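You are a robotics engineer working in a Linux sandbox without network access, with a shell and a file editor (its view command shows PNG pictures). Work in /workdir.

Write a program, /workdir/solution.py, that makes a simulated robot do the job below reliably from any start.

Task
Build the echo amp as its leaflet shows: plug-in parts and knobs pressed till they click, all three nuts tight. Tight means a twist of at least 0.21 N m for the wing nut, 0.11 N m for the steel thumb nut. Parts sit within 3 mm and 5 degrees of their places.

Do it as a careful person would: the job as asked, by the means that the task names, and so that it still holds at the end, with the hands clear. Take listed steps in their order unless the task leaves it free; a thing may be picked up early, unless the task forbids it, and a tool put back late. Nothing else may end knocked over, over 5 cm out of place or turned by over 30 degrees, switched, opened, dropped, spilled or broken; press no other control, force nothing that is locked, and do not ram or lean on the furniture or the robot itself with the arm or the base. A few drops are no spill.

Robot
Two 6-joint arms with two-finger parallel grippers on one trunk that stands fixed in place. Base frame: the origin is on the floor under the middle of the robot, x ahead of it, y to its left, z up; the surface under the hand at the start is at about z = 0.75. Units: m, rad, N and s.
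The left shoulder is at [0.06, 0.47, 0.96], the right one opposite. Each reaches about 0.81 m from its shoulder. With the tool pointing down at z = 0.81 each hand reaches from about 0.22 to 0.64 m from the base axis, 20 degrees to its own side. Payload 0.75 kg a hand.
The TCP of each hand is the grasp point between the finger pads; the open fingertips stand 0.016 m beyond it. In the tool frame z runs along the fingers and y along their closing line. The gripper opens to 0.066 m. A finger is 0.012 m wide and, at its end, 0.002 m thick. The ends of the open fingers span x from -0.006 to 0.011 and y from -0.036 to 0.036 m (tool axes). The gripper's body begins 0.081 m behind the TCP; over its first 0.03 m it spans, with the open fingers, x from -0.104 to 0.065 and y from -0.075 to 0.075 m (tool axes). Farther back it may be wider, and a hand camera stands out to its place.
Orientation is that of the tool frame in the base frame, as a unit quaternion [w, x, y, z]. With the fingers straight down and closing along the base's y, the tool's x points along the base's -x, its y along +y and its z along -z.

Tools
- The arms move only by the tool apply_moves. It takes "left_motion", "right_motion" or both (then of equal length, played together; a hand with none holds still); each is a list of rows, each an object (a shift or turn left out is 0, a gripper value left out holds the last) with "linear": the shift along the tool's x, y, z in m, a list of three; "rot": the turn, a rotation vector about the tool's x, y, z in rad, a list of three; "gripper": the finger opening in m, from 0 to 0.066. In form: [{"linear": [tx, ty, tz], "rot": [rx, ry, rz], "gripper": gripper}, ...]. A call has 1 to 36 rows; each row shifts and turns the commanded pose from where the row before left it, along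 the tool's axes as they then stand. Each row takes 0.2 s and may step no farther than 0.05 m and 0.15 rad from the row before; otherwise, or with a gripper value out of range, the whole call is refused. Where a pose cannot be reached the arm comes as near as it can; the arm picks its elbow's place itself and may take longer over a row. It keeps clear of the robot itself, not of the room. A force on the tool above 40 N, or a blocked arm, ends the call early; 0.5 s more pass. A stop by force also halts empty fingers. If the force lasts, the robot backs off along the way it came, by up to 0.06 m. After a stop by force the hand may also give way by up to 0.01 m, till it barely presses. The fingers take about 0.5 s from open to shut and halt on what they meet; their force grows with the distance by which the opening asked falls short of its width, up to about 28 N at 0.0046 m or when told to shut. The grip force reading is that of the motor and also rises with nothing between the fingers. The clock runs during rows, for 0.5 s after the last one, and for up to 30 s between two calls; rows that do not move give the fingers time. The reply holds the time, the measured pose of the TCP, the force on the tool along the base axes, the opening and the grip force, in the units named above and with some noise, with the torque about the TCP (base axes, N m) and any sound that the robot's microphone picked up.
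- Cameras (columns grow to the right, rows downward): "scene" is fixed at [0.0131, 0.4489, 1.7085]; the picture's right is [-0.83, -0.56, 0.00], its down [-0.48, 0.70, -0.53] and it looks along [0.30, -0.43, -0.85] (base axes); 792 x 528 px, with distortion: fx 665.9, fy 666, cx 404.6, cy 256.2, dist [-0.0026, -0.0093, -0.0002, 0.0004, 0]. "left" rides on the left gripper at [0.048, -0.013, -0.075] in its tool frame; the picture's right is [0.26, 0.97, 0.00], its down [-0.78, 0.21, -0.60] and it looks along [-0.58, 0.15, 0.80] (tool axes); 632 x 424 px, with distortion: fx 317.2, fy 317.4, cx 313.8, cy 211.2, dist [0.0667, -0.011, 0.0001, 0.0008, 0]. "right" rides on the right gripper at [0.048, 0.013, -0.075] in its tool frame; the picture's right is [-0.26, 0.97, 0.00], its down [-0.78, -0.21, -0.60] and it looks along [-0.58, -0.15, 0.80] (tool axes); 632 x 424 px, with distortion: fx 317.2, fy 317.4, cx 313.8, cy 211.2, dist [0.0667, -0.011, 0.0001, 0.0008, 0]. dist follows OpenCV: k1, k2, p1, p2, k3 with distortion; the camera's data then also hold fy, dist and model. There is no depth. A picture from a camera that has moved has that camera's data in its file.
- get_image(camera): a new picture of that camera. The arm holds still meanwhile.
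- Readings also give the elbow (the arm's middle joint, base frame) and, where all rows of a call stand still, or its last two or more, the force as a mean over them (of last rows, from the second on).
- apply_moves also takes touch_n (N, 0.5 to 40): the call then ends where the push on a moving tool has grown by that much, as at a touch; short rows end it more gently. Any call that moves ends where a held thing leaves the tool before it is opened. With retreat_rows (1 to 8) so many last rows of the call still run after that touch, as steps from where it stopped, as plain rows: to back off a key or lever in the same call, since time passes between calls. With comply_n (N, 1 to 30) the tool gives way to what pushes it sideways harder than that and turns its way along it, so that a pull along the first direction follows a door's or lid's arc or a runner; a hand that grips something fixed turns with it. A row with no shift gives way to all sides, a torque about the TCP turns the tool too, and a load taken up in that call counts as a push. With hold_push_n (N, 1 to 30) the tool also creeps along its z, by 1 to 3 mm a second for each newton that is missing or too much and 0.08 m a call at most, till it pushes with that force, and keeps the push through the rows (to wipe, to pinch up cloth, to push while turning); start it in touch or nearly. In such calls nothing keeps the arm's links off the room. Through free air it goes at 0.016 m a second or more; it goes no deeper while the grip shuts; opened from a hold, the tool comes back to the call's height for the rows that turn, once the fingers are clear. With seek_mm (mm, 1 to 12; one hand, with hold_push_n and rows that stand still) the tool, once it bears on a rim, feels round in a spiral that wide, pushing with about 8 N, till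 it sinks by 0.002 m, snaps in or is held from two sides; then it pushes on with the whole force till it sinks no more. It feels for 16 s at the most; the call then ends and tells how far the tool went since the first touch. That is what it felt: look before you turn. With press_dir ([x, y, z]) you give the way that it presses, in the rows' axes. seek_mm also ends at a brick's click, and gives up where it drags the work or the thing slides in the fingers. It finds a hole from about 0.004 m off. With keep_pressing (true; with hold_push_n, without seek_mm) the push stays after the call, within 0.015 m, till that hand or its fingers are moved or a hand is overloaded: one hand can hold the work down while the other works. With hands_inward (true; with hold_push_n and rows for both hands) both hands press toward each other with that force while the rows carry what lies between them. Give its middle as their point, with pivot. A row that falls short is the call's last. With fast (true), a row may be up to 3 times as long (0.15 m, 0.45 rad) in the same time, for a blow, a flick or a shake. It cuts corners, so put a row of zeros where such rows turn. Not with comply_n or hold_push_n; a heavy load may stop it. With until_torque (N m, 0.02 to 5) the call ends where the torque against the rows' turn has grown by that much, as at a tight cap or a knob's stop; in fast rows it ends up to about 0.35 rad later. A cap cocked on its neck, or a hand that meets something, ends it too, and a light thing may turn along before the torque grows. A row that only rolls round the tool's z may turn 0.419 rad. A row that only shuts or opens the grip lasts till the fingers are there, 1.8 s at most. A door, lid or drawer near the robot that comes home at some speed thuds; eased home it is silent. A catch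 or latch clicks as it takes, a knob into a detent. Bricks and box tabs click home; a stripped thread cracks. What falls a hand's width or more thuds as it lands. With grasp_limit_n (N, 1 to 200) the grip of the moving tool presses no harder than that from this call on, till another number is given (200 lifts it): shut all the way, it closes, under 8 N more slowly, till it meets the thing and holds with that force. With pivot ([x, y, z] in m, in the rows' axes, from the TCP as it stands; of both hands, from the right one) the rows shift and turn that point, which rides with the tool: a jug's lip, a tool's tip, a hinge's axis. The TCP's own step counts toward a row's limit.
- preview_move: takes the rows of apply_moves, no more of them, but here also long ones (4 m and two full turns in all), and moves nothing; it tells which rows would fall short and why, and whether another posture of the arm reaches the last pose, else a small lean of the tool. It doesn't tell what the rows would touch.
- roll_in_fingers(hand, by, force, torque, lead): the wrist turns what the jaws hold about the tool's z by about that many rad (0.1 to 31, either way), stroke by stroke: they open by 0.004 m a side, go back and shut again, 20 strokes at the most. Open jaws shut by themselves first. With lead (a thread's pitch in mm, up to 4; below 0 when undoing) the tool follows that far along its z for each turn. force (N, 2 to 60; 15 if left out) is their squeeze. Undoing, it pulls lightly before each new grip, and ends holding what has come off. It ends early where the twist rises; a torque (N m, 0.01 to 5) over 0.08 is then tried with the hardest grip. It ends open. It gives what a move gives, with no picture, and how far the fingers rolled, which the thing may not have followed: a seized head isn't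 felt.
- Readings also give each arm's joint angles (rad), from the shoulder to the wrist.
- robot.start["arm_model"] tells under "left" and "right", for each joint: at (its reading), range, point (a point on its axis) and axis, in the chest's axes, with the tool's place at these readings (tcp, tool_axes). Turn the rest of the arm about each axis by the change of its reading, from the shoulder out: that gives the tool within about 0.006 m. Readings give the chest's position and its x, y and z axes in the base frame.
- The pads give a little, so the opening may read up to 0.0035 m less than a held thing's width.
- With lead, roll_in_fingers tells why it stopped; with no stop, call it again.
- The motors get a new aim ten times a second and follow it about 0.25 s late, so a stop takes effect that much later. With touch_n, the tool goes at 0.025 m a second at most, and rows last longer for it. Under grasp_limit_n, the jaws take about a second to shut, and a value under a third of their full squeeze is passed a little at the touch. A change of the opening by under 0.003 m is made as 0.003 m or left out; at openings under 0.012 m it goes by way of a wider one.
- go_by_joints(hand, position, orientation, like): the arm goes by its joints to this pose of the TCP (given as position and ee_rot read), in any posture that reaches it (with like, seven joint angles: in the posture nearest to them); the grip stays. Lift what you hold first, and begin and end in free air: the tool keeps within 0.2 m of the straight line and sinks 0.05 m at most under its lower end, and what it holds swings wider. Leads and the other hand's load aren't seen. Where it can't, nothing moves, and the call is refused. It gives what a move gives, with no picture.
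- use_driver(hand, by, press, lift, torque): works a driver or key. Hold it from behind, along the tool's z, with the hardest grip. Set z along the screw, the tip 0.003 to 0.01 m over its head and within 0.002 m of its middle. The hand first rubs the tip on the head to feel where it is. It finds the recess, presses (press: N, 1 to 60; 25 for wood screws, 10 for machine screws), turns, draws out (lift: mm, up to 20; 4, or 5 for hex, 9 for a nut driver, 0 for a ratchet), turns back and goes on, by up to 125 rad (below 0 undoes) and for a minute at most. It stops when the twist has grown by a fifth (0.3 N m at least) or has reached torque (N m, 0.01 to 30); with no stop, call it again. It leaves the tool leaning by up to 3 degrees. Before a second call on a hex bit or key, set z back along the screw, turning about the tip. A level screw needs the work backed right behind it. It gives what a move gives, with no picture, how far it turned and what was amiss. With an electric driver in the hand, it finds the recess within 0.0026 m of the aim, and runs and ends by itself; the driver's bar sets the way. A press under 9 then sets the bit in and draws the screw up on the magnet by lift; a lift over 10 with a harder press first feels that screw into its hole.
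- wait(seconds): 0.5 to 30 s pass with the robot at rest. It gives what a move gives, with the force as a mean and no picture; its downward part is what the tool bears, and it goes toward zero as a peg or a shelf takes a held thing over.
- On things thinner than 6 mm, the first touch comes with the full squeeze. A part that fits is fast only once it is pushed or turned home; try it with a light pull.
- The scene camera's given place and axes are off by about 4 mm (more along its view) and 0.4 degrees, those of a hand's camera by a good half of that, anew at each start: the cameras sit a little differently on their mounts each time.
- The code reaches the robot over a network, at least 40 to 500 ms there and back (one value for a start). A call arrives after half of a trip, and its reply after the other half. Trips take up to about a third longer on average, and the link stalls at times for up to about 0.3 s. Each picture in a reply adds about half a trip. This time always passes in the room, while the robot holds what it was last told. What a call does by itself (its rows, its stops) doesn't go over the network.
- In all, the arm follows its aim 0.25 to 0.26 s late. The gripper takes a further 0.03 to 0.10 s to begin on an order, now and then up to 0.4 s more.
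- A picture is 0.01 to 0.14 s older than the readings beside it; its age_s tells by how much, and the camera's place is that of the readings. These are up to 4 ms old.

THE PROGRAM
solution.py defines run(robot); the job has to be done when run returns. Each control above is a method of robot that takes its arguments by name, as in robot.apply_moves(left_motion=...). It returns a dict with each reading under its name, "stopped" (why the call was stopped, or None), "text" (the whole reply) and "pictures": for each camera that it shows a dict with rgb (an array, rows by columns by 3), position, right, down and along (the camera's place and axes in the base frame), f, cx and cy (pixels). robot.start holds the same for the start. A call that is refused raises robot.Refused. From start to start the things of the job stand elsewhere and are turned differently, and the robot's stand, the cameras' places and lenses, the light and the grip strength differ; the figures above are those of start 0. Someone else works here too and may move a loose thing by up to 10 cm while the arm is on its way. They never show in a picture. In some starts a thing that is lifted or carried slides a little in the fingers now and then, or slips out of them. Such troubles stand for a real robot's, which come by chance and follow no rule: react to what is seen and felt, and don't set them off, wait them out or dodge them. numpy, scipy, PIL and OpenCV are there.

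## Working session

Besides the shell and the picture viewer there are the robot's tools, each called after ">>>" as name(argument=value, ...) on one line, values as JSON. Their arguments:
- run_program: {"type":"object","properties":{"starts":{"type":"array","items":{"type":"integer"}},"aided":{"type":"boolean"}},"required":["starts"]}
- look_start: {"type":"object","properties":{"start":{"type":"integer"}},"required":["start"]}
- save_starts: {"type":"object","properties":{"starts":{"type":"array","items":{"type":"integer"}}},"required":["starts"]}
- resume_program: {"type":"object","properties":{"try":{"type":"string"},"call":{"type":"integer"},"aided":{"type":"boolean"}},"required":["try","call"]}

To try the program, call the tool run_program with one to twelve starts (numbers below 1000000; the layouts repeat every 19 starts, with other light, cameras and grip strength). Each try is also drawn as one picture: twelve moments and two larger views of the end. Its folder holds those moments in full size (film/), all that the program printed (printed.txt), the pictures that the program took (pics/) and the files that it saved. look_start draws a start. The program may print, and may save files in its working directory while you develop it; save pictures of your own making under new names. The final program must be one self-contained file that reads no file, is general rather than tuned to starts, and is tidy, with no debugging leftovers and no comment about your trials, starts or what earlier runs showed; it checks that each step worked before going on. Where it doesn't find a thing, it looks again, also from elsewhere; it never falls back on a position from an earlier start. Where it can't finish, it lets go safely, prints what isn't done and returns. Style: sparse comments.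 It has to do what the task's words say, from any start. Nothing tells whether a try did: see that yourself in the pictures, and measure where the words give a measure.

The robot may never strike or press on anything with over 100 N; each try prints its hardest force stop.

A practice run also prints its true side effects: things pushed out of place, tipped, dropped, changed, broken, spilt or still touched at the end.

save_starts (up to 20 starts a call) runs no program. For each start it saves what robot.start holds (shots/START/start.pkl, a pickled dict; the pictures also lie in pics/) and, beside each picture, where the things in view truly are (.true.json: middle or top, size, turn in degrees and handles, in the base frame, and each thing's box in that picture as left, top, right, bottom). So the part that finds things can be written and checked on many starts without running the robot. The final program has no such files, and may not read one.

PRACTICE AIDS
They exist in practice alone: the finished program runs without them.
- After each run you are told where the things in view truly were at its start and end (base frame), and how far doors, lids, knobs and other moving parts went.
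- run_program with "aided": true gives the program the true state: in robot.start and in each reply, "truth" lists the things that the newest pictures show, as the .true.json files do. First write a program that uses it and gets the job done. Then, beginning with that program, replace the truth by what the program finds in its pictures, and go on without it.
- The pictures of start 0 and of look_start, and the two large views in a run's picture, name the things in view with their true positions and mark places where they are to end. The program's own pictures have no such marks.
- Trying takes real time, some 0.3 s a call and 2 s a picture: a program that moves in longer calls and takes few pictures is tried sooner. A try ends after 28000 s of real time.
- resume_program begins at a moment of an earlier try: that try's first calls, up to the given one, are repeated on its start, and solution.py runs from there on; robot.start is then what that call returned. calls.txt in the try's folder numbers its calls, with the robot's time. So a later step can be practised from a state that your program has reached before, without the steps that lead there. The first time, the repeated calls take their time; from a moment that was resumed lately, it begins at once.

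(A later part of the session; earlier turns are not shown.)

>>> run_program(starts=[266,274,272,265], aided=true)

```text
start 266: the program ran to its end; ended at 688 s after 464 calls; force stops 0; side effects: none; picture: runs/072_start266/film.png
truly, at the start (base frame, m): amplifier chassis middle [0.466, -0.03, 0.786], turned -88.0 degrees; ring transformer middle [0.346, 0.15, 0.763], turned -51.0 degrees; clamp disc middle [0.307, -0.032, 0.754], turned -39.0 degrees; main board middle [0.513, -0.228, 0.764], turned -90.0 degrees; tone board middle [0.512, -0.314, 0.772], turned 0.0 degrees; amplifier hood middle [0.488, 0.214, 0.795], turned 89.0 degrees; wing nut middle [0.394, 0.392, 0.757], turned -120.0 degrees; capacitor middle [0.454, -0.504, 0.758], turned 93.0 degrees; capacitor middle [0.373, -0.202, 0.758], turned 28.0 degrees; heat sink middle [0.578, -0.266, 0.757], turned -21.0 degrees; relay middle [0.313, -0.348, 0.758], turned 6.0 degrees; blue player module middle [0.311, -0.207, 0.769], turned -108.0 degrees; red radio module middle [0.297, -0.25, 0.769], turned -108.0 degrees; flat fuse middle [0.597, -0.384, 0.753], turned 28.0 degrees; steel thumb nut middle [0.325, -0.513, 0.755], turned -107.0 degrees; steel thumb nut middle [0.387, -0.346, 0.755], turned -18.0 degrees
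truly, at the end (base frame, m): amplifier chassis middle [0.466, -0.03, 0.786], turned -88.0 degrees; ring transformer middle [0.346, 0.15, 0.763], turned -51.0 degrees; main board middle [0.513, -0.228, 0.764], turned -90.0 degrees; tone board middle [0.583, -0.314, 0.772], turned 0.0 degrees; amplifier hood middle [0.488, 0.214, 0.795], turned 89.0 degrees; wing nut middle [0.394, 0.392, 0.757], turned -120.0 degrees; capacitor middle [0.454, -0.504, 0.758], turned 93.0 degrees; capacitor middle [0.373, -0.202, 0.758], turned 28.0 degrees; heat sink middle [0.578, -0.266, 0.757], turned -21.0 degrees; relay middle [0.313, -0.348, 0.758], turned 6.0 degrees; blue player module middle [0.311, -0.207, 0.769], turned -108.0 degrees; red radio module middle [0.297, -0.25, 0.769], turned -108.0 degrees; flat fuse middle [0.577, -0.338, 0.753], turned -84.0 degrees; steel thumb nut middle [0.325, -0.513, 0.755], turned -107.0 degrees; steel thumb nut middle [0.387, -0.346, 0.755], turned -18.0 degrees; amplifier knob middle [0.314, 0.245, 0.758], turned -101.0 degrees
trials 19

start 274: the program crashed; ended at 375 s after 272 calls; force stops 0; side effects: am fuse is still touched; picture: runs/072_start274/film.png
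truly, at the start (base frame, m): amplifier chassis middle [0.463, 0.06, 0.786], turned -88.0 degrees; ring transformer middle [0.308, 0.196, 0.763], turned -31.0 degrees; clamp disc middle [0.302, 0.328, 0.754], turned -61.0 degrees; main board middle [0.489, -0.137, 0.764], turned -89.0 degrees; tone board middle [0.61, -0.268, 0.772], turned 113.0 degrees; amplifier hood middle [0.483, 0.333, 0.795], turned -90.0 degrees; wing nut middle [0.376, 0.361, 0.757], turned 14.0 degrees; capacitor middle [0.325, -0.363, 0.758], turned 49.0 degrees; capacitor middle [0.378, -0.299, 0.758], turned -107.0 degrees; heat sink middle [0.395, -0.38, 0.757], turned 96.0 degrees; relay middle [0.485, -0.244, 0.758], turned -154.0 degrees; blue player module middle [0.342, -0.133, 0.769], turned -101.0 degrees; red radio module middle [0.333, -0.177, 0.769], turned -101.0 degrees; flat fuse middle [0.529, -0.256, 0.753], turned -120.0 degrees; steel thumb nut middle [0.407, -0.076, 0.755], turned 117.0 degrees; steel thumb nut middle [0.526, -0.326, 0.755], turned 55.0 degrees
truly, at the end (base frame, m): amplifier chassis middle [0.463, 0.06, 0.786], turned -88.0 degrees; ring transformer middle [0.308, 0.196, 0.763], turned -31.0 degrees; clamp disc middle [0.302, 0.328, 0.754], turned -61.0 degrees; main board middle [0.489, -0.137, 0.764], turned -89.0 degrees; tone board middle [0.61, -0.268, 0.772], turned 113.0 degrees; amplifier hood middle [0.483, 0.333, 0.795], turned -90.0 degrees; wing nut middle [0.376, 0.361, 0.757], turned 14.0 degrees; capacitor middle [0.325, -0.363, 0.758], turned 49.0 degrees; capacitor middle [0.378, -0.299, 0.758], turned -107.0 degrees; heat sink middle [0.395, -0.38, 0.757], turned 96.0 degrees; relay middle [0.485, -0.244, 0.758], turned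 -154.0 degrees; blue player module middle [0.342, -0.133, 0.769], turned -101.0 degrees; red radio module middle [0.333, -0.177, 0.769], turned -101.0 degrees; flat fuse middle [0.527, -0.25, 0.773], turned 157.0 degrees; steel thumb nut middle [0.407, -0.076, 0.755], turned 117.0 degrees; steel thumb nut middle [0.526, -0.326, 0.755], turned 55.0 degrees
Traceback (most recent call last):
  File "solution.py", line 39, in run
    k=rng.choice(list(np.nonzero(cs<cs.min()+1.5)[0]))
IndexError: Cannot choose from an empty sequence

start 272: the program ran to its end; ended at 334 s after 258 calls; force stops 0; side effects: am fuse on the floor; picture: runs/072_start272/film.png
truly, at the start (base frame, m): amplifier chassis middle [0.504, -0.016, 0.786], turned -99.0 degrees; ring transformer middle [0.36, 0.205, 0.763], turned -21.0 degrees; clamp disc middle [0.489, 0.401, 0.754], turned -152.0 degrees; main board middle [0.556, -0.227, 0.764], turned -94.0 degrees; tone board middle [0.369, -0.483, 0.775], turned 94.0 degrees; amplifier hood middle [0.533, 0.239, 0.795], turned -91.0 degrees; wing nut middle [0.416, 0.334, 0.757], turned 25.0 degrees; capacitor middle [0.552, -0.429, 0.758], turned -139.0 degrees; capacitor middle [0.498, -0.348, 0.758], turned -6.0 degrees; heat sink middle [0.677, -0.468, 0.757], turned -121.0 degrees; relay middle [0.435, -0.444, 0.758], turned -157.0 degrees; blue player module middle [0.366, -0.234, 0.769], turned -64.0 degrees; red radio module middle [0.386, -0.274, 0.769], turned -64.0 degrees; flat fuse middle [0.33, -0.404, 0.753], turned -6.0 degrees; steel thumb nut middle [0.488, -0.171, 0.755], turned 86.0 degrees; steel thumb nut middle [0.386, -0.369, 0.755], turned -94.0 degrees
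truly, at the end (base frame, m): amplifier chassis middle [0.504, -0.016, 0.786], turned -99.0 degrees; ring transformer middle [0.36, 0.205, 0.763], turned -21.0 degrees; clamp disc middle [0.489, 0.401, 0.754], turned -152.0 degrees; main board middle [0.556, -0.227, 0.764], turned -94.0 degrees; tone board middle [0.369, -0.483, 0.775], turned 94.0 degrees; amplifier hood middle [0.533, 0.239, 0.795], turned -91.0 degrees; wing nut middle [0.416, 0.334, 0.757], turned 25.0 degrees; capacitor middle [0.552, -0.429, 0.758], turned -139.0 degrees; capacitor middle [0.498, -0.348, 0.758], turned -6.0 degrees; heat sink middle [0.677, -0.468, 0.757], turned -121.0 degrees; relay middle [0.435, -0.444, 0.758], turned -157.0 degrees; blue player module middle [0.366, -0.234, 0.769], turned -64.0 degrees; red radio module middle [0.386, -0.274, 0.769], turned -64.0 degrees; flat fuse middle [-0.056, -0.253, 0.003], turned -22.0 degrees; steel thumb nut middle [0.488, -0.171, 0.755], turned 86.0 degrees; steel thumb nut middle [0.386, -0.369, 0.755], turned -94.0 degrees
trials 8

start 265: the program ran to its end; ended at 272 s after 157 calls; force stops 0; side effects: none; picture: runs/072_start265/film.png
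truly, at the start (base frame, m): amplifier chassis middle [0.451, 0.135, 0.786], turned -104.0 degrees; ring transformer middle [0.399, 0.53, 0.763], turned 4.0 degrees; main board middle [0.513, -0.078, 0.764], turned -90.0 degrees; tone board middle [0.322, -0.024, 0.772], turned 92.0 degrees; amplifier hood middle [0.473, 0.377, 0.795], turned -90.0 degrees; wing nut middle [0.309, 0.371, 0.757], turned 116.0 degrees; capacitor middle [0.379, -0.348, 0.758], turned -107.0 degrees; capacitor middle [0.442, -0.207, 0.758], turned -147.0 degrees; heat sink middle [0.322, -0.214, 0.757], turned -76.0 degrees; relay middle [0.519, -0.239, 0.758], turned -68.0 degrees; blue player module middle [0.376, -0.044, 0.769], turned -95.0 degrees; red radio module middle [0.372, -0.089, 0.769], turned -95.0 degrees; flat fuse middle [0.466, -0.136, 0.753], turned -116.0 degrees; steel thumb nut middle [0.649, -0.211, 0.755], turned -175.0 degrees; steel thumb nut middle [0.583, -0.166, 0.755], turned -27.0 degrees; amplifier knob middle [0.574, 0.509, 0.758], turned -138.0 degrees
truly, at the end (base frame, m): amplifier chassis middle [0.451, 0.135, 0.786], turned -104.0 degrees; ring transformer middle [0.399, 0.53, 0.763], turned 4.0 degrees; clamp disc middle [0.311, 0.122, 0.754], turned -167.0 degrees; main board middle [0.513, -0.078, 0.764], turned -90.0 degrees; tone board middle [0.322, -0.024, 0.772], turned 92.0 degrees; amplifier hood middle [0.473, 0.377, 0.795], turned -90.0 degrees; capacitor middle [0.379, -0.348, 0.758], turned -107.0 degrees; capacitor middle [0.442, -0.207, 0.758], turned -147.0 degrees; heat sink middle [0.322, -0.214, 0.757], turned -76.0 degrees; relay middle [0.519, -0.239, 0.758], turned -68.0 degrees; blue player module middle [0.376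, -0.044, 0.769], turned -95.0 degrees; red radio module middle [0.372, -0.089, 0.769], turned -95.0 degrees; flat fuse middle [0.462, -0.132, 0.753], turned -89.0 degrees; steel thumb nut middle [0.649, -0.211, 0.755], turned -175.0 degrees; steel thumb nut middle [0.583, -0.166, 0.755], turned -27.0 degrees; amplifier knob middle [0.574, 0.509, 0.758], turned -138.0 degrees
trials 4
```

```bash
cd /workdir; for f in runs/072_*/res.txt; do echo $f; cat $f; done; cat dev/e22.py
```

```text
runs/072_start265/res.txt
200 -2 24.6 32 miss -1 moved fw 26.7 side 57.6
200 0 24.6 32 ok 22.7 22.7 slid 0.7
5 0 24.6 32 ok 23.8 23.5 slid 1.4
200 2 24.6 32 lift 18.1 moved fw -4.0 side 0.8
runs/072_start266/res.txt
5 0 23.9 32 ok 16.5 16.5 slid 0.7
5 2 23.9 32 lift 16.5 moved fw 6.1 side 0.4
5 0 24.6 32 ok 23.4 23.4 slid 0.8
200 0 24.6 40 lift 17.9 moved fw -6.2 side 1.6
5 0 24.6 32 lift 18.4 moved fw 10.0 side 0.2
5 0 24.6 40 ok 23.4 23.4 slid 1.5
200 2 24.6 32 ok 22.6 22.6 slid 1.1
200 0 24.6 32 lift 18.1 moved fw 20.8 side 5.0
200 -2 23.9 32 lift 15.8 moved fw -2.6 side 7.3
5 0 24.6 40 ok 23.9 23.6 slid 0.8
5 0 24.6 40 ok 23.6 23.6 slid 0.4
5 2 23.9 32 miss -1 moved fw -23.0 side 16.3
200 0 23.9 32 lift 15.8 moved fw 4.2 side 13.6
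5 0 23.9 32 lift 16.3 moved fw 8.5 side 0.3
5 0 23.9 40 miss -1 moved fw 17.0 side 7.1
200 -2 24.6 32 lift 18.1 moved fw 4.9 side 1.5
5 0 23.9 40 lift 16.5 moved fw 7.1 side 1.5
200 0 23.9 40 lift 16.0 moved fw 5.9 side 1.5
5 0 23.9 32 lift 16.5 moved fw 2.2 side 1.7
runs/072_start272/res.txt
200 0 23.9 32 lift 15.8 moved fw -0.3 side 1.4
5 0 23.9 32 lift 16.9 moved fw 4.1 side 1.2
200 2 23.9 32 lift 16.2 moved fw -19.9 side 11.1
5 0 23.9 32 lift 16.6 moved fw 9.0 side 1.9
5 2 23.9 32 miss -1 moved fw -0.3 side 2.2
200 0 24.6 32 ok 22.7 22.7 slid 1.4
200 2 23.9 32 lift 15.8 moved fw -13.6 side 0.4
200 0 24.6 32 carry 23.0 moved fw -343.8 side 781.8
runs/072_start274/res.txt
200 0 24.6 32 ok 22.9 22.9 slid 0.4
5 2 24.6 40 ok 23.4 23.4 slid 1.2
200 0 24.6 32 miss -1 moved fw 16.0 side 0.9
5 -2 24.6 32 lift 18.4 moved fw -4.9 side 1.5
5 0 23.9 32 lift 16.6 moved fw 8.0 side 1.9
200 -2 24.6 32 lift 17.8 moved fw 6.2 side 3.6
5 0 24.6 40 lift 18.5 moved fw 8.9 side 2.5
5 0 24.6 32 miss -1 moved fw 16.5 side 2.8
5 0 24.6 32 ok 23.2 23.2 slid 0.4
import random
def run(robot):
    sys.stdout=open('log.txt','w',buffering=1)
    rng=random.Random(int(robot.start['pictures']['scene']['rgb'].sum()))
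    b=Job(Counting(robot));Job.keep=lambda *a:None
    for arm in b.arms: b.measure_fingers(arm,robot.start['pictures'][arm.name])
    b.survey();b.sites=leaflet(b.chassis)
    arm=b.arms[1];home=one(b,FUSE).T;LIM=[200];res=open('res.txt','w',buffering=1)
    _call=Arm.call
    def call(self,control,**k):
        if control=='apply_moves' and self is arm: k['grasp_limit_n']=LIM[0] if self.opening==0 else 200
        _call(self,control,**k)
    Arm.call=call
    def truth():
        for t in b.robot.truth or []:
            if 'fuse' in t['name']: return t
    t0=time.time();off=None
    for n in range(60):
        if time.time()-t0>700: break
        f=one(b,FUSE);room=b.room([f]);c=b.costs(room,FUSE,f.T,.0)[0][1]
        P=f.T@FUSE.turns[None]@FUSE.tools[:,None];lean=180-tilt_of(P)/DEG
        ok=np.argwhere(np.isfinite(c)&(FUSE.fines>=MAKESHIFT)[:,None]&(lean>30)&(lean<42)&(c<6.5))
        if not len(ok): print('none');break
        g,t=ok[rng.randrange(len(ok))];f.local=f.local@FUSE.turns[t];G=FUSE.grips[g]
        LIM[0]=rng.choice([200,5]);beyond=rng.choice([-2,0,0,2])
        T=f.T@G.T;fw=unit(T[:3,Z]*(1,1,0));G=G._replace(T=inverse(f.T)@shifted(T,beyond*fw))
        before=None;out='ok';gap=-1;slid=-1
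        try:
            b.travel(arm,raised(f.T@G.T,42),45);b.look(arm,f,NUDGED);before=np.array(truth()['centre'])*1000;off=f.middle-before
            out='miss';b.take(arm,f,G);gap=arm.gap
            out='lift';arm.rise(20);b.check_grip(arm)
            out='carry';room=b.room([f])
            poses=np.array([swivelled(home,f.shape,a) for a in np.arange(0,6.28,.1)])
            poses=np.array([FUSE.resting(p) if (p[2,:3]@f.T[2,:3])>0 else FUSE.resting(p@FUSE.turns[1]) for p in poses])
            cs=grasp_costs(room,arm,poses@inverse(f.local),G.width,0.3)
            k=rng.choice(list(np.nonzero(cs<cs.min()+1.5)[0]))
            b.travel(arm,shifted(raised(arm.T,40),(-30,30,0)));b.travel(arm,raised(poses[k]@inverse(f.local),25));b.check_grip(arm)
            slid=norm(apply(f.local@G.T,PINCH)-PINCH);gap2=arm.gap
            out='down';b.set_down(arm,poses[k],False);out='ok'
        except Failed as e:
            print('FAIL',e)
            arm.held,arm.load=None,0.
            with suppress(Failed): arm.pause();arm.grip(50);arm.rise(90)
            arm.picture();tr=truth()
            if tr is None:
                b.travel(arm,pose(home[:3,3]+(-20,0,190),DOWN),66);arm.picture();tr=truth()
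            d=np.array(tr['centre'])*1000-before if tr and before is not None else np.zeros(3)
            print(LIM[0],beyond,round(G.width,1),round(lean[g,t]),out,round(gap,1),'moved fw',round(d@fw,1),'side',round(norm(d-(d@fw)*fw),1),file=res)
            if tr is None: break
            if f in b.things: b.things.remove(f)
            f=b.add(FUSE,FUSE.resting(shifted(truth_pose(tr),off if off is not None else 0)),LYING+NUDGED);f.top_known=True;b.lost.clear()
            continue
        print(LIM[0],beyond,round(G.width,1),round(lean[g,t]),out,round(gap,1),round(gap2,1),'slid',round(slid,1),file=res)
    sys.stdout=OUT;print('trials',n)
```

```bash
cd /workdir/dev; cat src/p2_parts.py; wc -l src/*
```

```text
# ---------------------------------------------------------------- the kit

# Colours are red, green, blue and the finish: 1 mirrors its surroundings, -1 is rounded and shows no creases.
BENCH = (215, 202, 172, 0)
BLACK = (45, 44, 44, 0)
SLATE = (66, 66, 70, 0)
WHITE = (235, 230, 222, 0)
STEEL = (175, 175, 172, 1)
PLATE = (150, 155, 160, 1)
SILVER = (190, 192, 190, 1)
BORE = (75, 70, 55, 0)
BRASS = (190, 140, 45, 0)
COPPER = (190, 95, 35, -1)
GREEN = (52, 105, 67, 0)
POT = (55, 125, 92, 0)
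BLUE = (60, 110, 210, 0)
NAVY = (52, 66, 125, 0)
RED = (205, 60, 52, 0)
BROWN = (185, 125, 60, 0)
ORANGE = (250, 160, 60, 0)
YELLOW = (225, 200, 50, 0)

POST = (-62, 30)
STUDS = [(-88, -16), (88, -16)]
SHAFTS = [(x, -46) for x in (-57, -19, 19, 57)]
SOCKETS = {"sink": (2, 18, 44.6, 18.6, BLACK), "relay": (41, 14, 19.6, 23.5, BLACK),
           "blue": (-12, -10, 11.5, 30.5, BLUE), "red": (14, -10, 11.5, 30.5, RED),
           "fuse": (39, -10, 23.6, 9.7, WHITE)}
CAP_SOCKETS = [(-40, 13), (-40, -11)]


def chassis_shape():
    s = Shape(3.0)
    s.box(0, 0, 207, 138.6, 6.6, 7, PLATE)
    s.frame(0, 0, 200, 132, 2.4, 7, 13.1, PLATE)
    s.step = 1.5
    for i, j in itertools.product((-1, 0, 1), (-1, 1)):
        s.drum(34 + 53 * i, 30 + 22 * j, 4, 7, 17.1, WHITE)
    for i in (-1, 1):
        s.drum(34 + 53 * i, 8, 1.85, 17.1, 21.5, WHITE, rims=())
        s.drum(71 * i, -40, 1.85, 30, 34, WHITE, rims=())
    for i in (-1, 0, 1):
        s.box(71 * i, -46, 7.9, 23.9, 7, 30, WHITE)
    for x, y in STUDS:
        s.drum(x, y, 3.8, 7, 59.6, BRASS)
        s.drum(x, y, 2.45, 59.6, 72, STEEL, rims=())
    s.drum(*POST, 8.05, 7, 25, BLACK, rims=(0,))
    s.drum(*POST, 4.5, 25, 31, BLACK, rims=(), sides=False)
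    s.drum(*POST, 2.85, 31, 53, STEEL, rims=())
    return s.done()


def main_shape():
    s = Shape(2.0)
    s.box(0, 0, 116, 55.8, 0, 1.6, GREEN)
    for i in (-1, 1):
        s.spot(53 * i, -22, 2.2, 1.6, SILVER)
    for x, y in CAP_SOCKETS:
        s.drum(x, y, 10.55, 1.6, 6.25, BLACK, bore=8.25)
    for x, y, width, depth, colour in SOCKETS.values():
        s.frame(x, y, width, depth, 1.95, 1.6, 6.25, colour)
    return s.done()


def tone_shape():
    s = Shape(2.0)
    s.box(0, 0, 152, 26, 0, 1.6, BROWN)
    for i in (-1, 1):
        s.spot(71 * i, 6, 2.25, 1.6, SILVER)
    for x, _ in SHAFTS:
        s.box(x, 0, 13.5, 13.5, 1.6, 11.4, POT)
        s.drum(x, 0, 3, 11.4, 45, STEEL)
    s.box(0, 9.4, 14, 5, 1.6, 7.6, WHITE)
    return s.done()


def hood_shape():
    s = Shape(2.0)
    s.box(0, 0, 205, 137.2, 0, 54, NAVY)
    s.step = 1.5
    for x, y in SHAFTS:
        s.spot(x, y, 4.7, 54, (12, 12, 14, 1))
    for x, y in STUDS:
        s.spot(x, y, 3.55, 54, (12, 12, 14, 1))
    for i in (-1, 1):
        s.drum(42 * i, 6, 4.6, 54, 76, STEEL, rims=(0,))
    s.box(0, 6, 84, 9.2, 79.5, 88.5, STEEL, False)
    return s.done()


def ring_shape():
    s = Shape(2.0)
    s.drum(0, 0, 28, 7, 18, YELLOW)
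    s.drum(0, 0, 27.9, 7.1, 21, COPPER, rims=(), sides=False)
    s.drum(0, 0, 27.1, 2.6, 24.2, COPPER, rims=(1,), sides=False)
    s.drum(0, 0, 21, 0, 26, COPPER, rims=(), sides=False)
    return s.done()


def disc_shape():
    s = Shape(1.5)
    s.drum(0, 0, 23, 0, 2, STEEL, rims=(1,), sides=False)
    s.drum(0, 0, 8, 2, 8.7, STEEL)
    s.spot(0, 0, 3.45, 8.7, BORE)
    return s.done()


def wing_shape():
    s = Shape(1.2)
    s.drum(0, 0, 6.5, 0, 9, STEEL)
    s.spot(0, 0, 3.2, 9, BORE)
    for i in (-1, 1):
        s.box(11 * i, 0, 10, 2.4, 3, 13, STEEL)
    return s.done()


def nut_shape():
    s = Shape(1.2)
    s.drum(0, 0, 6.95, 2, 10, STEEL)
    s.drum(0, 0, 5.3, 0, 2, STEEL, rims=(0,))
    s.spot(0, 0, 2.8, 10, BORE)
    return s.done()


def knob_shape():
    s = Shape(1.2)
    s.drum(0, 0, 9.5, 0, 14.8, BLACK)
    s.drum(0, 0, 8.6, 14.8, 16, BLACK, rims=(), sides=False)
    s.spot(0, 0, 7.55, 16, SILVER)
    return s.done()


def cap_shape():
    s = Shape(1.2)
    s.drum(0, 0, 7.9, 0.4, 25.3, NAVY)
    s.drum(0, 0, 6.9, 0, 25.95, NAVY, rims=(), sides=False)
    s.spot(0, 0, 6.0, 26, SILVER)
    return s.done()


def relay_shape():
    s = Shape(1.2)
    s.box(0, 0, 15, 18.8, 0, 16.8, ORANGE)
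    return s.done()


def fuse_shape():
    s = Shape(1.2)
    s.box(0, 0, 18.8, 4.8, 0, 17, YELLOW)
    for i in (-1, 1):
        s.box(5 * i, 0, 3.2, 1.7, 17, 17.05, SILVER)
    return s.done()


def sink_shape():
    s = Shape(2.0)
    s.box(0, 0, 40, 2.9, 0, 32, STEEL)
    for x in np.linspace(-19.4, 19.4, 9):
        s.box(x, 0, 1.26, 14, 0, 32, STEEL)
    return s.done()


def module_shape(colour, chip):
    s = Shape(1.2)
    s.box(0, 0, 7.2, 25.4, 0, 7.7, BLACK)
    s.box(0, 0, 1.6, 26, 7.7, 30.5, colour)
    s.box(0, 0, 5.4, 12, 15, 26, chip)
    return s.done()


def rack_shape():
    s = Shape(2.0)
    s.box(0, 0, 46, 46, -4, 0, SLATE)
    s.frame(0, 0, 15, 34, 3, 0, 4, SLATE)
    return s.done()


# A finger's cross sections from its tip back: z, x from and to, and its inner and outer face.
FINGER = [(16, -1.3, 7.5, 0, 2), (-15, -12.5, 15, 3, 15.1), (-45, -26, 29, 3, 27), (-78, -26, 29, 0, 30)]


def finger_shape(side, margin):
    s = Shape(1.5)
    rings = [[(x, side * u, z + margin) for x in (x0 - margin, min(x1, 19) + margin) for u in (inner, outer + margin)]
             for z, x0, x1, inner, outer in FINGER]
    for near, far in zip(rings, rings[1:]):
        s.wedge(near + far, BLACK)
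    for k in (0, 3):
        s.line(rings[0][k], rings[1][k])
    s.line(rings[0][0], rings[0][2])
    return s.done()


TIP = 16.0
PINCH = np.array([3.0, 0.0, 11.0])
DOWN = np.diag([-1.0, 1.0, -1.0])
YAWS = spin(np.arange(24) * np.pi / 12)
MAKESHIFT = 5.0
LEANS = (0, 8, -8, 16, -16, 24, -24, 32, -32, 40, -40, 48, -48)


Pinch = namedtuple("Pinch", "point heading width fine cant slack floor", defaults=(0, 0, 9, None))
Grip = namedtuple("Grip", "T width fine slack")


def skewed(point, width, length):
    """Pinches that meet a block's faces at a slant. It turns toward them by some angle as the fingers shut."""
    return [Pinch(point, heading, np.abs(about(Z, heading * DEG)[X, :2]) @ (width, length), MAKESHIFT)
            for heading in (-62, -28, 28, 62)]


class Kind:
    """A sort of part.

    It stands on a perch or, if it lies, may lie on its side; falls are the axes and angles by which it can end up tipped.
    Let go at the teeter angle, it rights itself. The badge holds silver points of its top, and plain points;
    an empty one means that only the outline tells the top.
    """

    def __init__(self, name, shape, turns, pinches, lies=False, falls=(), teeter=0, weight=0, ahead=3, perch=0, badge=None):
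        self.name, self.shape, self.lies, self.weight = name, shape, lies, weight
        self.ahead, self.perch, self.badge = ahead, perch, badge
        self.turns, self.flip = spin(np.arange(turns) * 2 * np.pi / turns), self.tipped(X, 180)
        self.rests = [np.eye(4)] + [self.tipped(*fall) for fall in [(X, 90)] * lies + list(falls)]
        self.teeters = [self.tipped(X, angle) for angle in (-teeter, teeter) if teeter]
        self.usual = raised(self.poses(self.rests[:1 + lies]), perch)
        self.grips = []
        for pinch in pinches:
            self.add(self.rests[0], pinch, (0, 180)[:1 + turns % 2], LEANS[:9 if lies else None])
            if len(self.rests) > 1 and turns > 1 and pinch.fine < MAKESHIFT:
                self.add(self.flip, pinch, (0,), LEANS[:5])
            for rest in self.rests[1:]:
                if tilt_of(rest) < 2.5 and abs((rest @ spin(pinch.heading * DEG))[Z, X]) < 0.1:
                    self.add(rest, pinch)
        if lies:
            width, _, length = shape.high - shape.low
            self.add(self.rests[1], Pinch(shape.middle, 90, length, 1), leans=LEANS[:1 if turns > 2 else None])
            for pinch in skewed(shape.middle, width, length):
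                self.add(self.rests[1], pinch)
        self.tools, self.widths, self.fines, _ = (np.array(column) for column in zip(*self.grips))

    def tipped(self, axis, angle):
        R = about(axis, angle * DEG)
        return pose(-(np.vstack(self.shape.hulls) @ R[Z]).min() * UP, R)

    def add(self, rest, pinch, flips=(0, 180), leans=LEANS):
        """Adds grips whose fingertips stay above the part's floor and the table."""
        outline = [(-2, 0, TIP), (8, 0, TIP), (-7, 0, 1), (11, 0, 1)]
        for flip, lean in itertools.product(flips, leans):
            R = about(Z, (pinch.heading + flip - 90) * DEG) @ DOWN @ about(X, pinch.cant * DEG) @ about(Y, lean * DEG)
            from_below = R[:, Z] @ rest[:3, Z] > 0.1
            point = apply(self.flip, pinch.point) if from_below else pinch.point
            T = pose(apply(rest, point) - R @ (self.ahead, 0, PINCH[Z]), R)
            if pinch.floor and from_below:
                continue
            if pinch.floor:
                T = shifted(T, max(pinch.floor - apply(inverse(rest) @ T, outline)[:, Z].min(), 0) * rest[:3, Z])
            T = raised(T, max(0.8 - self.perch * (rest is self.rests[0]) - apply(T, outline)[:, Z].min(), 0))
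            self.grips.append(Grip(inverse(rest) @ T, pinch.width, pinch.fine, pinch.slack))

    def poses(self, rests):
        """The distinct ways to turn the part in these rests, with its middle over the origin."""
        poses = np.concatenate([YAWS[:24 // len(self.turns) if abs(rest[Z, Z]) > 0.9 else 24] @ rest for rest in rests])
        return shifted(poses, poses[:, :3, :3] @ self.shape.middle * (-1, -1, 0))

    def resting(self, T):
        """The nearest pose in which the part rests."""
        rest = max(self.rests, key=lambda rest: rest[Z, :3] @ T[Z, :3])
        level = TABLE_Z + self.perch * (rest is self.rests[0] and T[Z, 3] > TABLE_Z + self.perch / 2 - 1)
        rest = spin(yaw_of(T @ inverse(rest))) @ rest
        return shifted(rest, (*(apply(T, self.shape.middle) - apply(rest, self.shape.middle))[:2], level))


CHASSIS = Kind("chassis", chassis_shape(), 1, [Pinch((0, -46, 22), 0, 8), Pinch((0, -46, 22), 90, 24, 1.5)])
RING = Kind("ring transformer", ring_shape(), 24, [Pinch((0, 0, 13), 0, 56)], falls=[(X, 90)], teeter=34, weight=2.0)
DISC = Kind("clamp disc", disc_shape(), 24, [Pinch((0, 0, 7.8), 0, 16)])
WING = Kind("wing nut", wing_shape(), 2, [Pinch((0, 0, 8), 90, 13), Pinch((0, 0, 9), 0, 32, 2)]
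            + [Pinch((0, 0, 8), 90 + off, 13.5, MAKESHIFT + (off / 30) ** 2) for off in (-42, -25, 25, 42)]
            + [Pinch((0, 0, 9), off, 31.5, MAKESHIFT + 1) for off in (-17, 17)],
            falls=[(X, 90)], ahead=1.0)
TONE = Kind("tone board", tone_shape(), 1, [Pinch((x, 0, 9.5), 90, 13.5, slack=5, floor=4.3) for x in (-19, 19)]
            + [Pinch((x, -1.5, 9.5), 0, 13.5, abs(x) / 19, slack=4.5, floor=4.3) for x, _ in SHAFTS]
            + [Pinch((x, 0, 22), 0, 6, MAKESHIFT + (x / 30) ** 2, floor=15) for x, _ in SHAFTS],
            falls=[(X, -103), (X, 103)], teeter=39, perch=1.0)
MAIN = Kind("main board", main_shape(), 1, [Pinch((14, 0, 2.5), 90, 56), Pinch((14, 0.5, 6), 90, 54, 1.5, floor=1.4),
                                            Pinch((-12, -0.5, 7.6), 0, 11.5, 3, slack=5, floor=2.3)]
            + [Pinch((14, 0, -0.4), 90, 56, 0.5, cant) for cant in (-8, 8)], perch=11.0)
CAP = Kind("capacitor", cap_shape(), 24, [Pinch((0, 0, 17), 0, 16)], lies=True,
           badge=([(x, y, 26) for x in (-2, 2) for y in (-2, 2)], [(x, 7, z) for x in (-3, 3) for z in (6, 20)]))
RELAY = Kind("relay", relay_shape(), 2, [Pinch((0, 0, 12), 0, 15), Pinch((0, 0, 12), 90, 19)]
             + skewed((0, 0, 10), 15, 19), falls=[(X, 90), (Y, 90)])
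FUSE = Kind("fuse", fuse_shape(), 2, [Pinch((0, 0, 12), 0, 19), Pinch((0, 0, 12), 90, 5)], lies=True,
            badge=([(x, 0, 17) for x in (-5.6, -4.4, 4.4, 5.6)], [(x, 0, 17) for x in (-1.5, -0.5, 0.5, 1.5)]))
SINK = Kind("heat sink", sink_shape(), 2, [Pinch((0, 0, 21), 0, 40), Pinch((0, 0, 24), 90, 14)], lies=True)
MODULE_PINCHES = [Pinch((0, 0, 22), 0, 5), Pinch((0, 0, 24), 90, 24)]
BLUE_MODULE = Kind("blue module", module_shape(BLUE, BLACK), 2, MODULE_PINCHES, falls=[(Y, 92)], perch=4.0)
RED_MODULE = Kind("red module", module_shape(RED, SILVER), 2, MODULE_PINCHES, falls=[(Y, 92)], perch=4.0)
RACK = rack_shape()
HOOD = Kind("hood", hood_shape(), 1, [Pinch((0, 6, 83), 90, 9)], weight=2.5)
NUT = Kind("thumb nut", nut_shape(), 24, [Pinch((0, 0, 6.5), 0, 14)], falls=[(X, 90)], ahead=1.0, badge=())
KNOB = Kind("knob", knob_shape(), 24, [Pinch((0, 0, 9), 0, 19)], falls=[(X, 90), (X, 180)],
            badge=([(x, y, 16) for x in (-3, 3) for y in (-3, 3)], [(x, 8.5, z) for x in (-4, 4) for z in (4, 11)]))
# In the order in which they are looked for.
KIT = {HOOD: 1, MAIN: 1, TONE: 1, RING: 1, SINK: 1, DISC: 1, BLUE_MODULE: 1, RED_MODULE: 1, RELAY: 1, CAP: 2, FUSE: 1,
       KNOB: 4, WING: 1, NUT: 2}


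   257 src/p1_geom.py
   307 src/p2_parts.py
   258 src/p3_vision.py
    83 src/p4_filter.py
   245 src/p5_arm.py
   143 src/p6_room.py
   240 src/p7_find.py
   381 src/p8_world.py
   509 src/p9_bench.py
   161 src/pA_job.py
  2584 total
```

```bash
cd /workdir; head -c 5000 runs/072_start266/log.txt | tail -c 3000; echo; grep -n "FAIL" runs/072_start266/log.txt | head -30
```

```text
|hood 1.56* 0.28 0.28|main 1.30* 0.19 0.18|tone 1.22* 0.19 0.16|ring 1.34* 0.15 0.08|heat 1.48* 0.68 0.68|clam 1.41* 0.68 0.56|blue 1.03* 0.45 0.38|red  1.14* 0.42 0.36|rela 1.44* 0.60 0.24|capa 1.30* 1.20* 0.78 0.50|fuse 1.64* 0.25 0.20|knob 1.61* 1.58* 1.40* 1.21* 0.78 0.55|wing 1.38* 0.77 0.76|thum 1.34* 1.12* 0.89 0.76  v0 r|fuse 0.99/80 0.7 0.2
  v1 r|fuse 0.97/61 3.5 24.9
  v2 r|fuse 0.97/58 0.0 1.0
  v3 r|fuse 1.00/97 1.1 1.4
  v4 r|fuse 0.79/84 0.6 0.1
  v5 r|fuse NO 0.23/18 0.0 0.0
FAIL the fuse is not in the fingers as it was
  v6 r|fuse 0.77/76 1.4 0.1
  v7 r|fuse 0.82/73 1.3 1.1
  v8 r|fuse 0.78/69 0.0 0.3
  v9 r|fuse 0.86/85 2.8 1.1
  v10 r|fuse 1.00/92 0.9 0.1
  v11 r|fuse NO 0.11/7 0.0 0.0
FAIL the fuse is not in the fingers as it was
  v12 r|fuse 1.00/75 0.4 0.5
  v13 r|fuse NO 0.05/3 0.0 0.0
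FAIL the fuse is not in the fingers as it was
  v14 r|fuse 1.00/77 0.1 0.4
  v15 r|fuse 0.97/74 0.6 2.1
  v16 r|fuse 0.96/72 0.1 0.4
  v17 r|fuse 1.00/77 0.7 0.5
  v18 r|fuse 1.00/77 0.2 0.0
  v19 r|fuse 0.99/74 0.7 1.1
  v20 r|fuse 0.99/75 0.0 0.3
  v21 r|fuse 0.97/75 1.2 0.1
  v22 r|fuse 0.99/76 0.1 0.1
  v23 r|fuse NO 0.02/1 0.0 0.0
FAIL the fuse is not in the fingers as it was
  v24 r|fuse 0.86/85 0.4 0.5
  v25 r|fuse NO 0.14/8 0.0 0.0
FAIL the fuse is not in the fingers as it was
  v26 r|fuse 1.00/98 0.7 1.3
  v27 r|fuse 0.79/71 0.5 0.7
  v28 r|fuse 0.79/71 0.1 0.1
  v29 r|fuse 0.95/93 1.0 0.8
  v30 r|fuse 0.95/80 0.3 0.2
  v31 r|fuse 0.77/70 0.5 0.2
  v32 r|fuse 0.55/50 0.1 0.1
  v33 r|fuse 0.98/96 1.5 0.8
  v34 r|fuse 1.00/77 1.0 0.4
FAIL the grip missed the fuse
  v35 r|fuse 1.00/76 0.4 0.3
  v36 r|fuse NO 0.11/6 0.0 0.0
FAIL the fuse is not in the fingers as it was
  v37 r|fuse 1.00/74 0.3 0.5
  v38 r|fuse NO 0.06/3 0.0 0.0
FAIL the fuse is not in the fingers as it was
  v39 r|fuse 1.00/92 0.3 0.3
FAIL the grip missed the fuse
  v40 r|fuse 0.81/85 0.6 0.6
  v41 r|fuse NO 0.15/14 0.0 0.0
FAIL the fuse is not in the fingers as it was
  v42 r|fuse 0.90/94 0.4 0.7
  v43 r|fuse NO 0.22/18 0.0 0.0
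FAIL the fuse is not in the fingers as it was
  v44 r|fuse 1.00/75 0.7 0.5
  v45 r|fuse NO 0.12/7 0.0 0.0
FAIL the fuse is not in the fingers as it was
  v46 r|fuse 1.00/76 0.5 0.4
  v47 r|fuse NO 0.07/4 0.0 0.0
FAIL the fuse is not in the fingers as it was
none

7:FAIL the fuse is not in the fingers as it was
14:FAIL the fuse is not in the fingers as it was
17:FAIL the fuse is not in the fingers as it was
28:FAIL the fuse is not in the fingers as it was
31:FAIL the fuse is not in the fingers as it was
41:FAIL the grip missed the fuse
44:FAIL the fuse is not in the fingers as it was
47:FAIL the fuse is not in the fingers as it was
49:FAIL the grip missed the fuse
52:FAIL the fuse is not in the fingers as it was
55:FAIL the fuse is not in the fingers as it was
58:FAIL the fuse is not in the fingers as it was
61:FAIL the fuse is not in the fingers as it was
```

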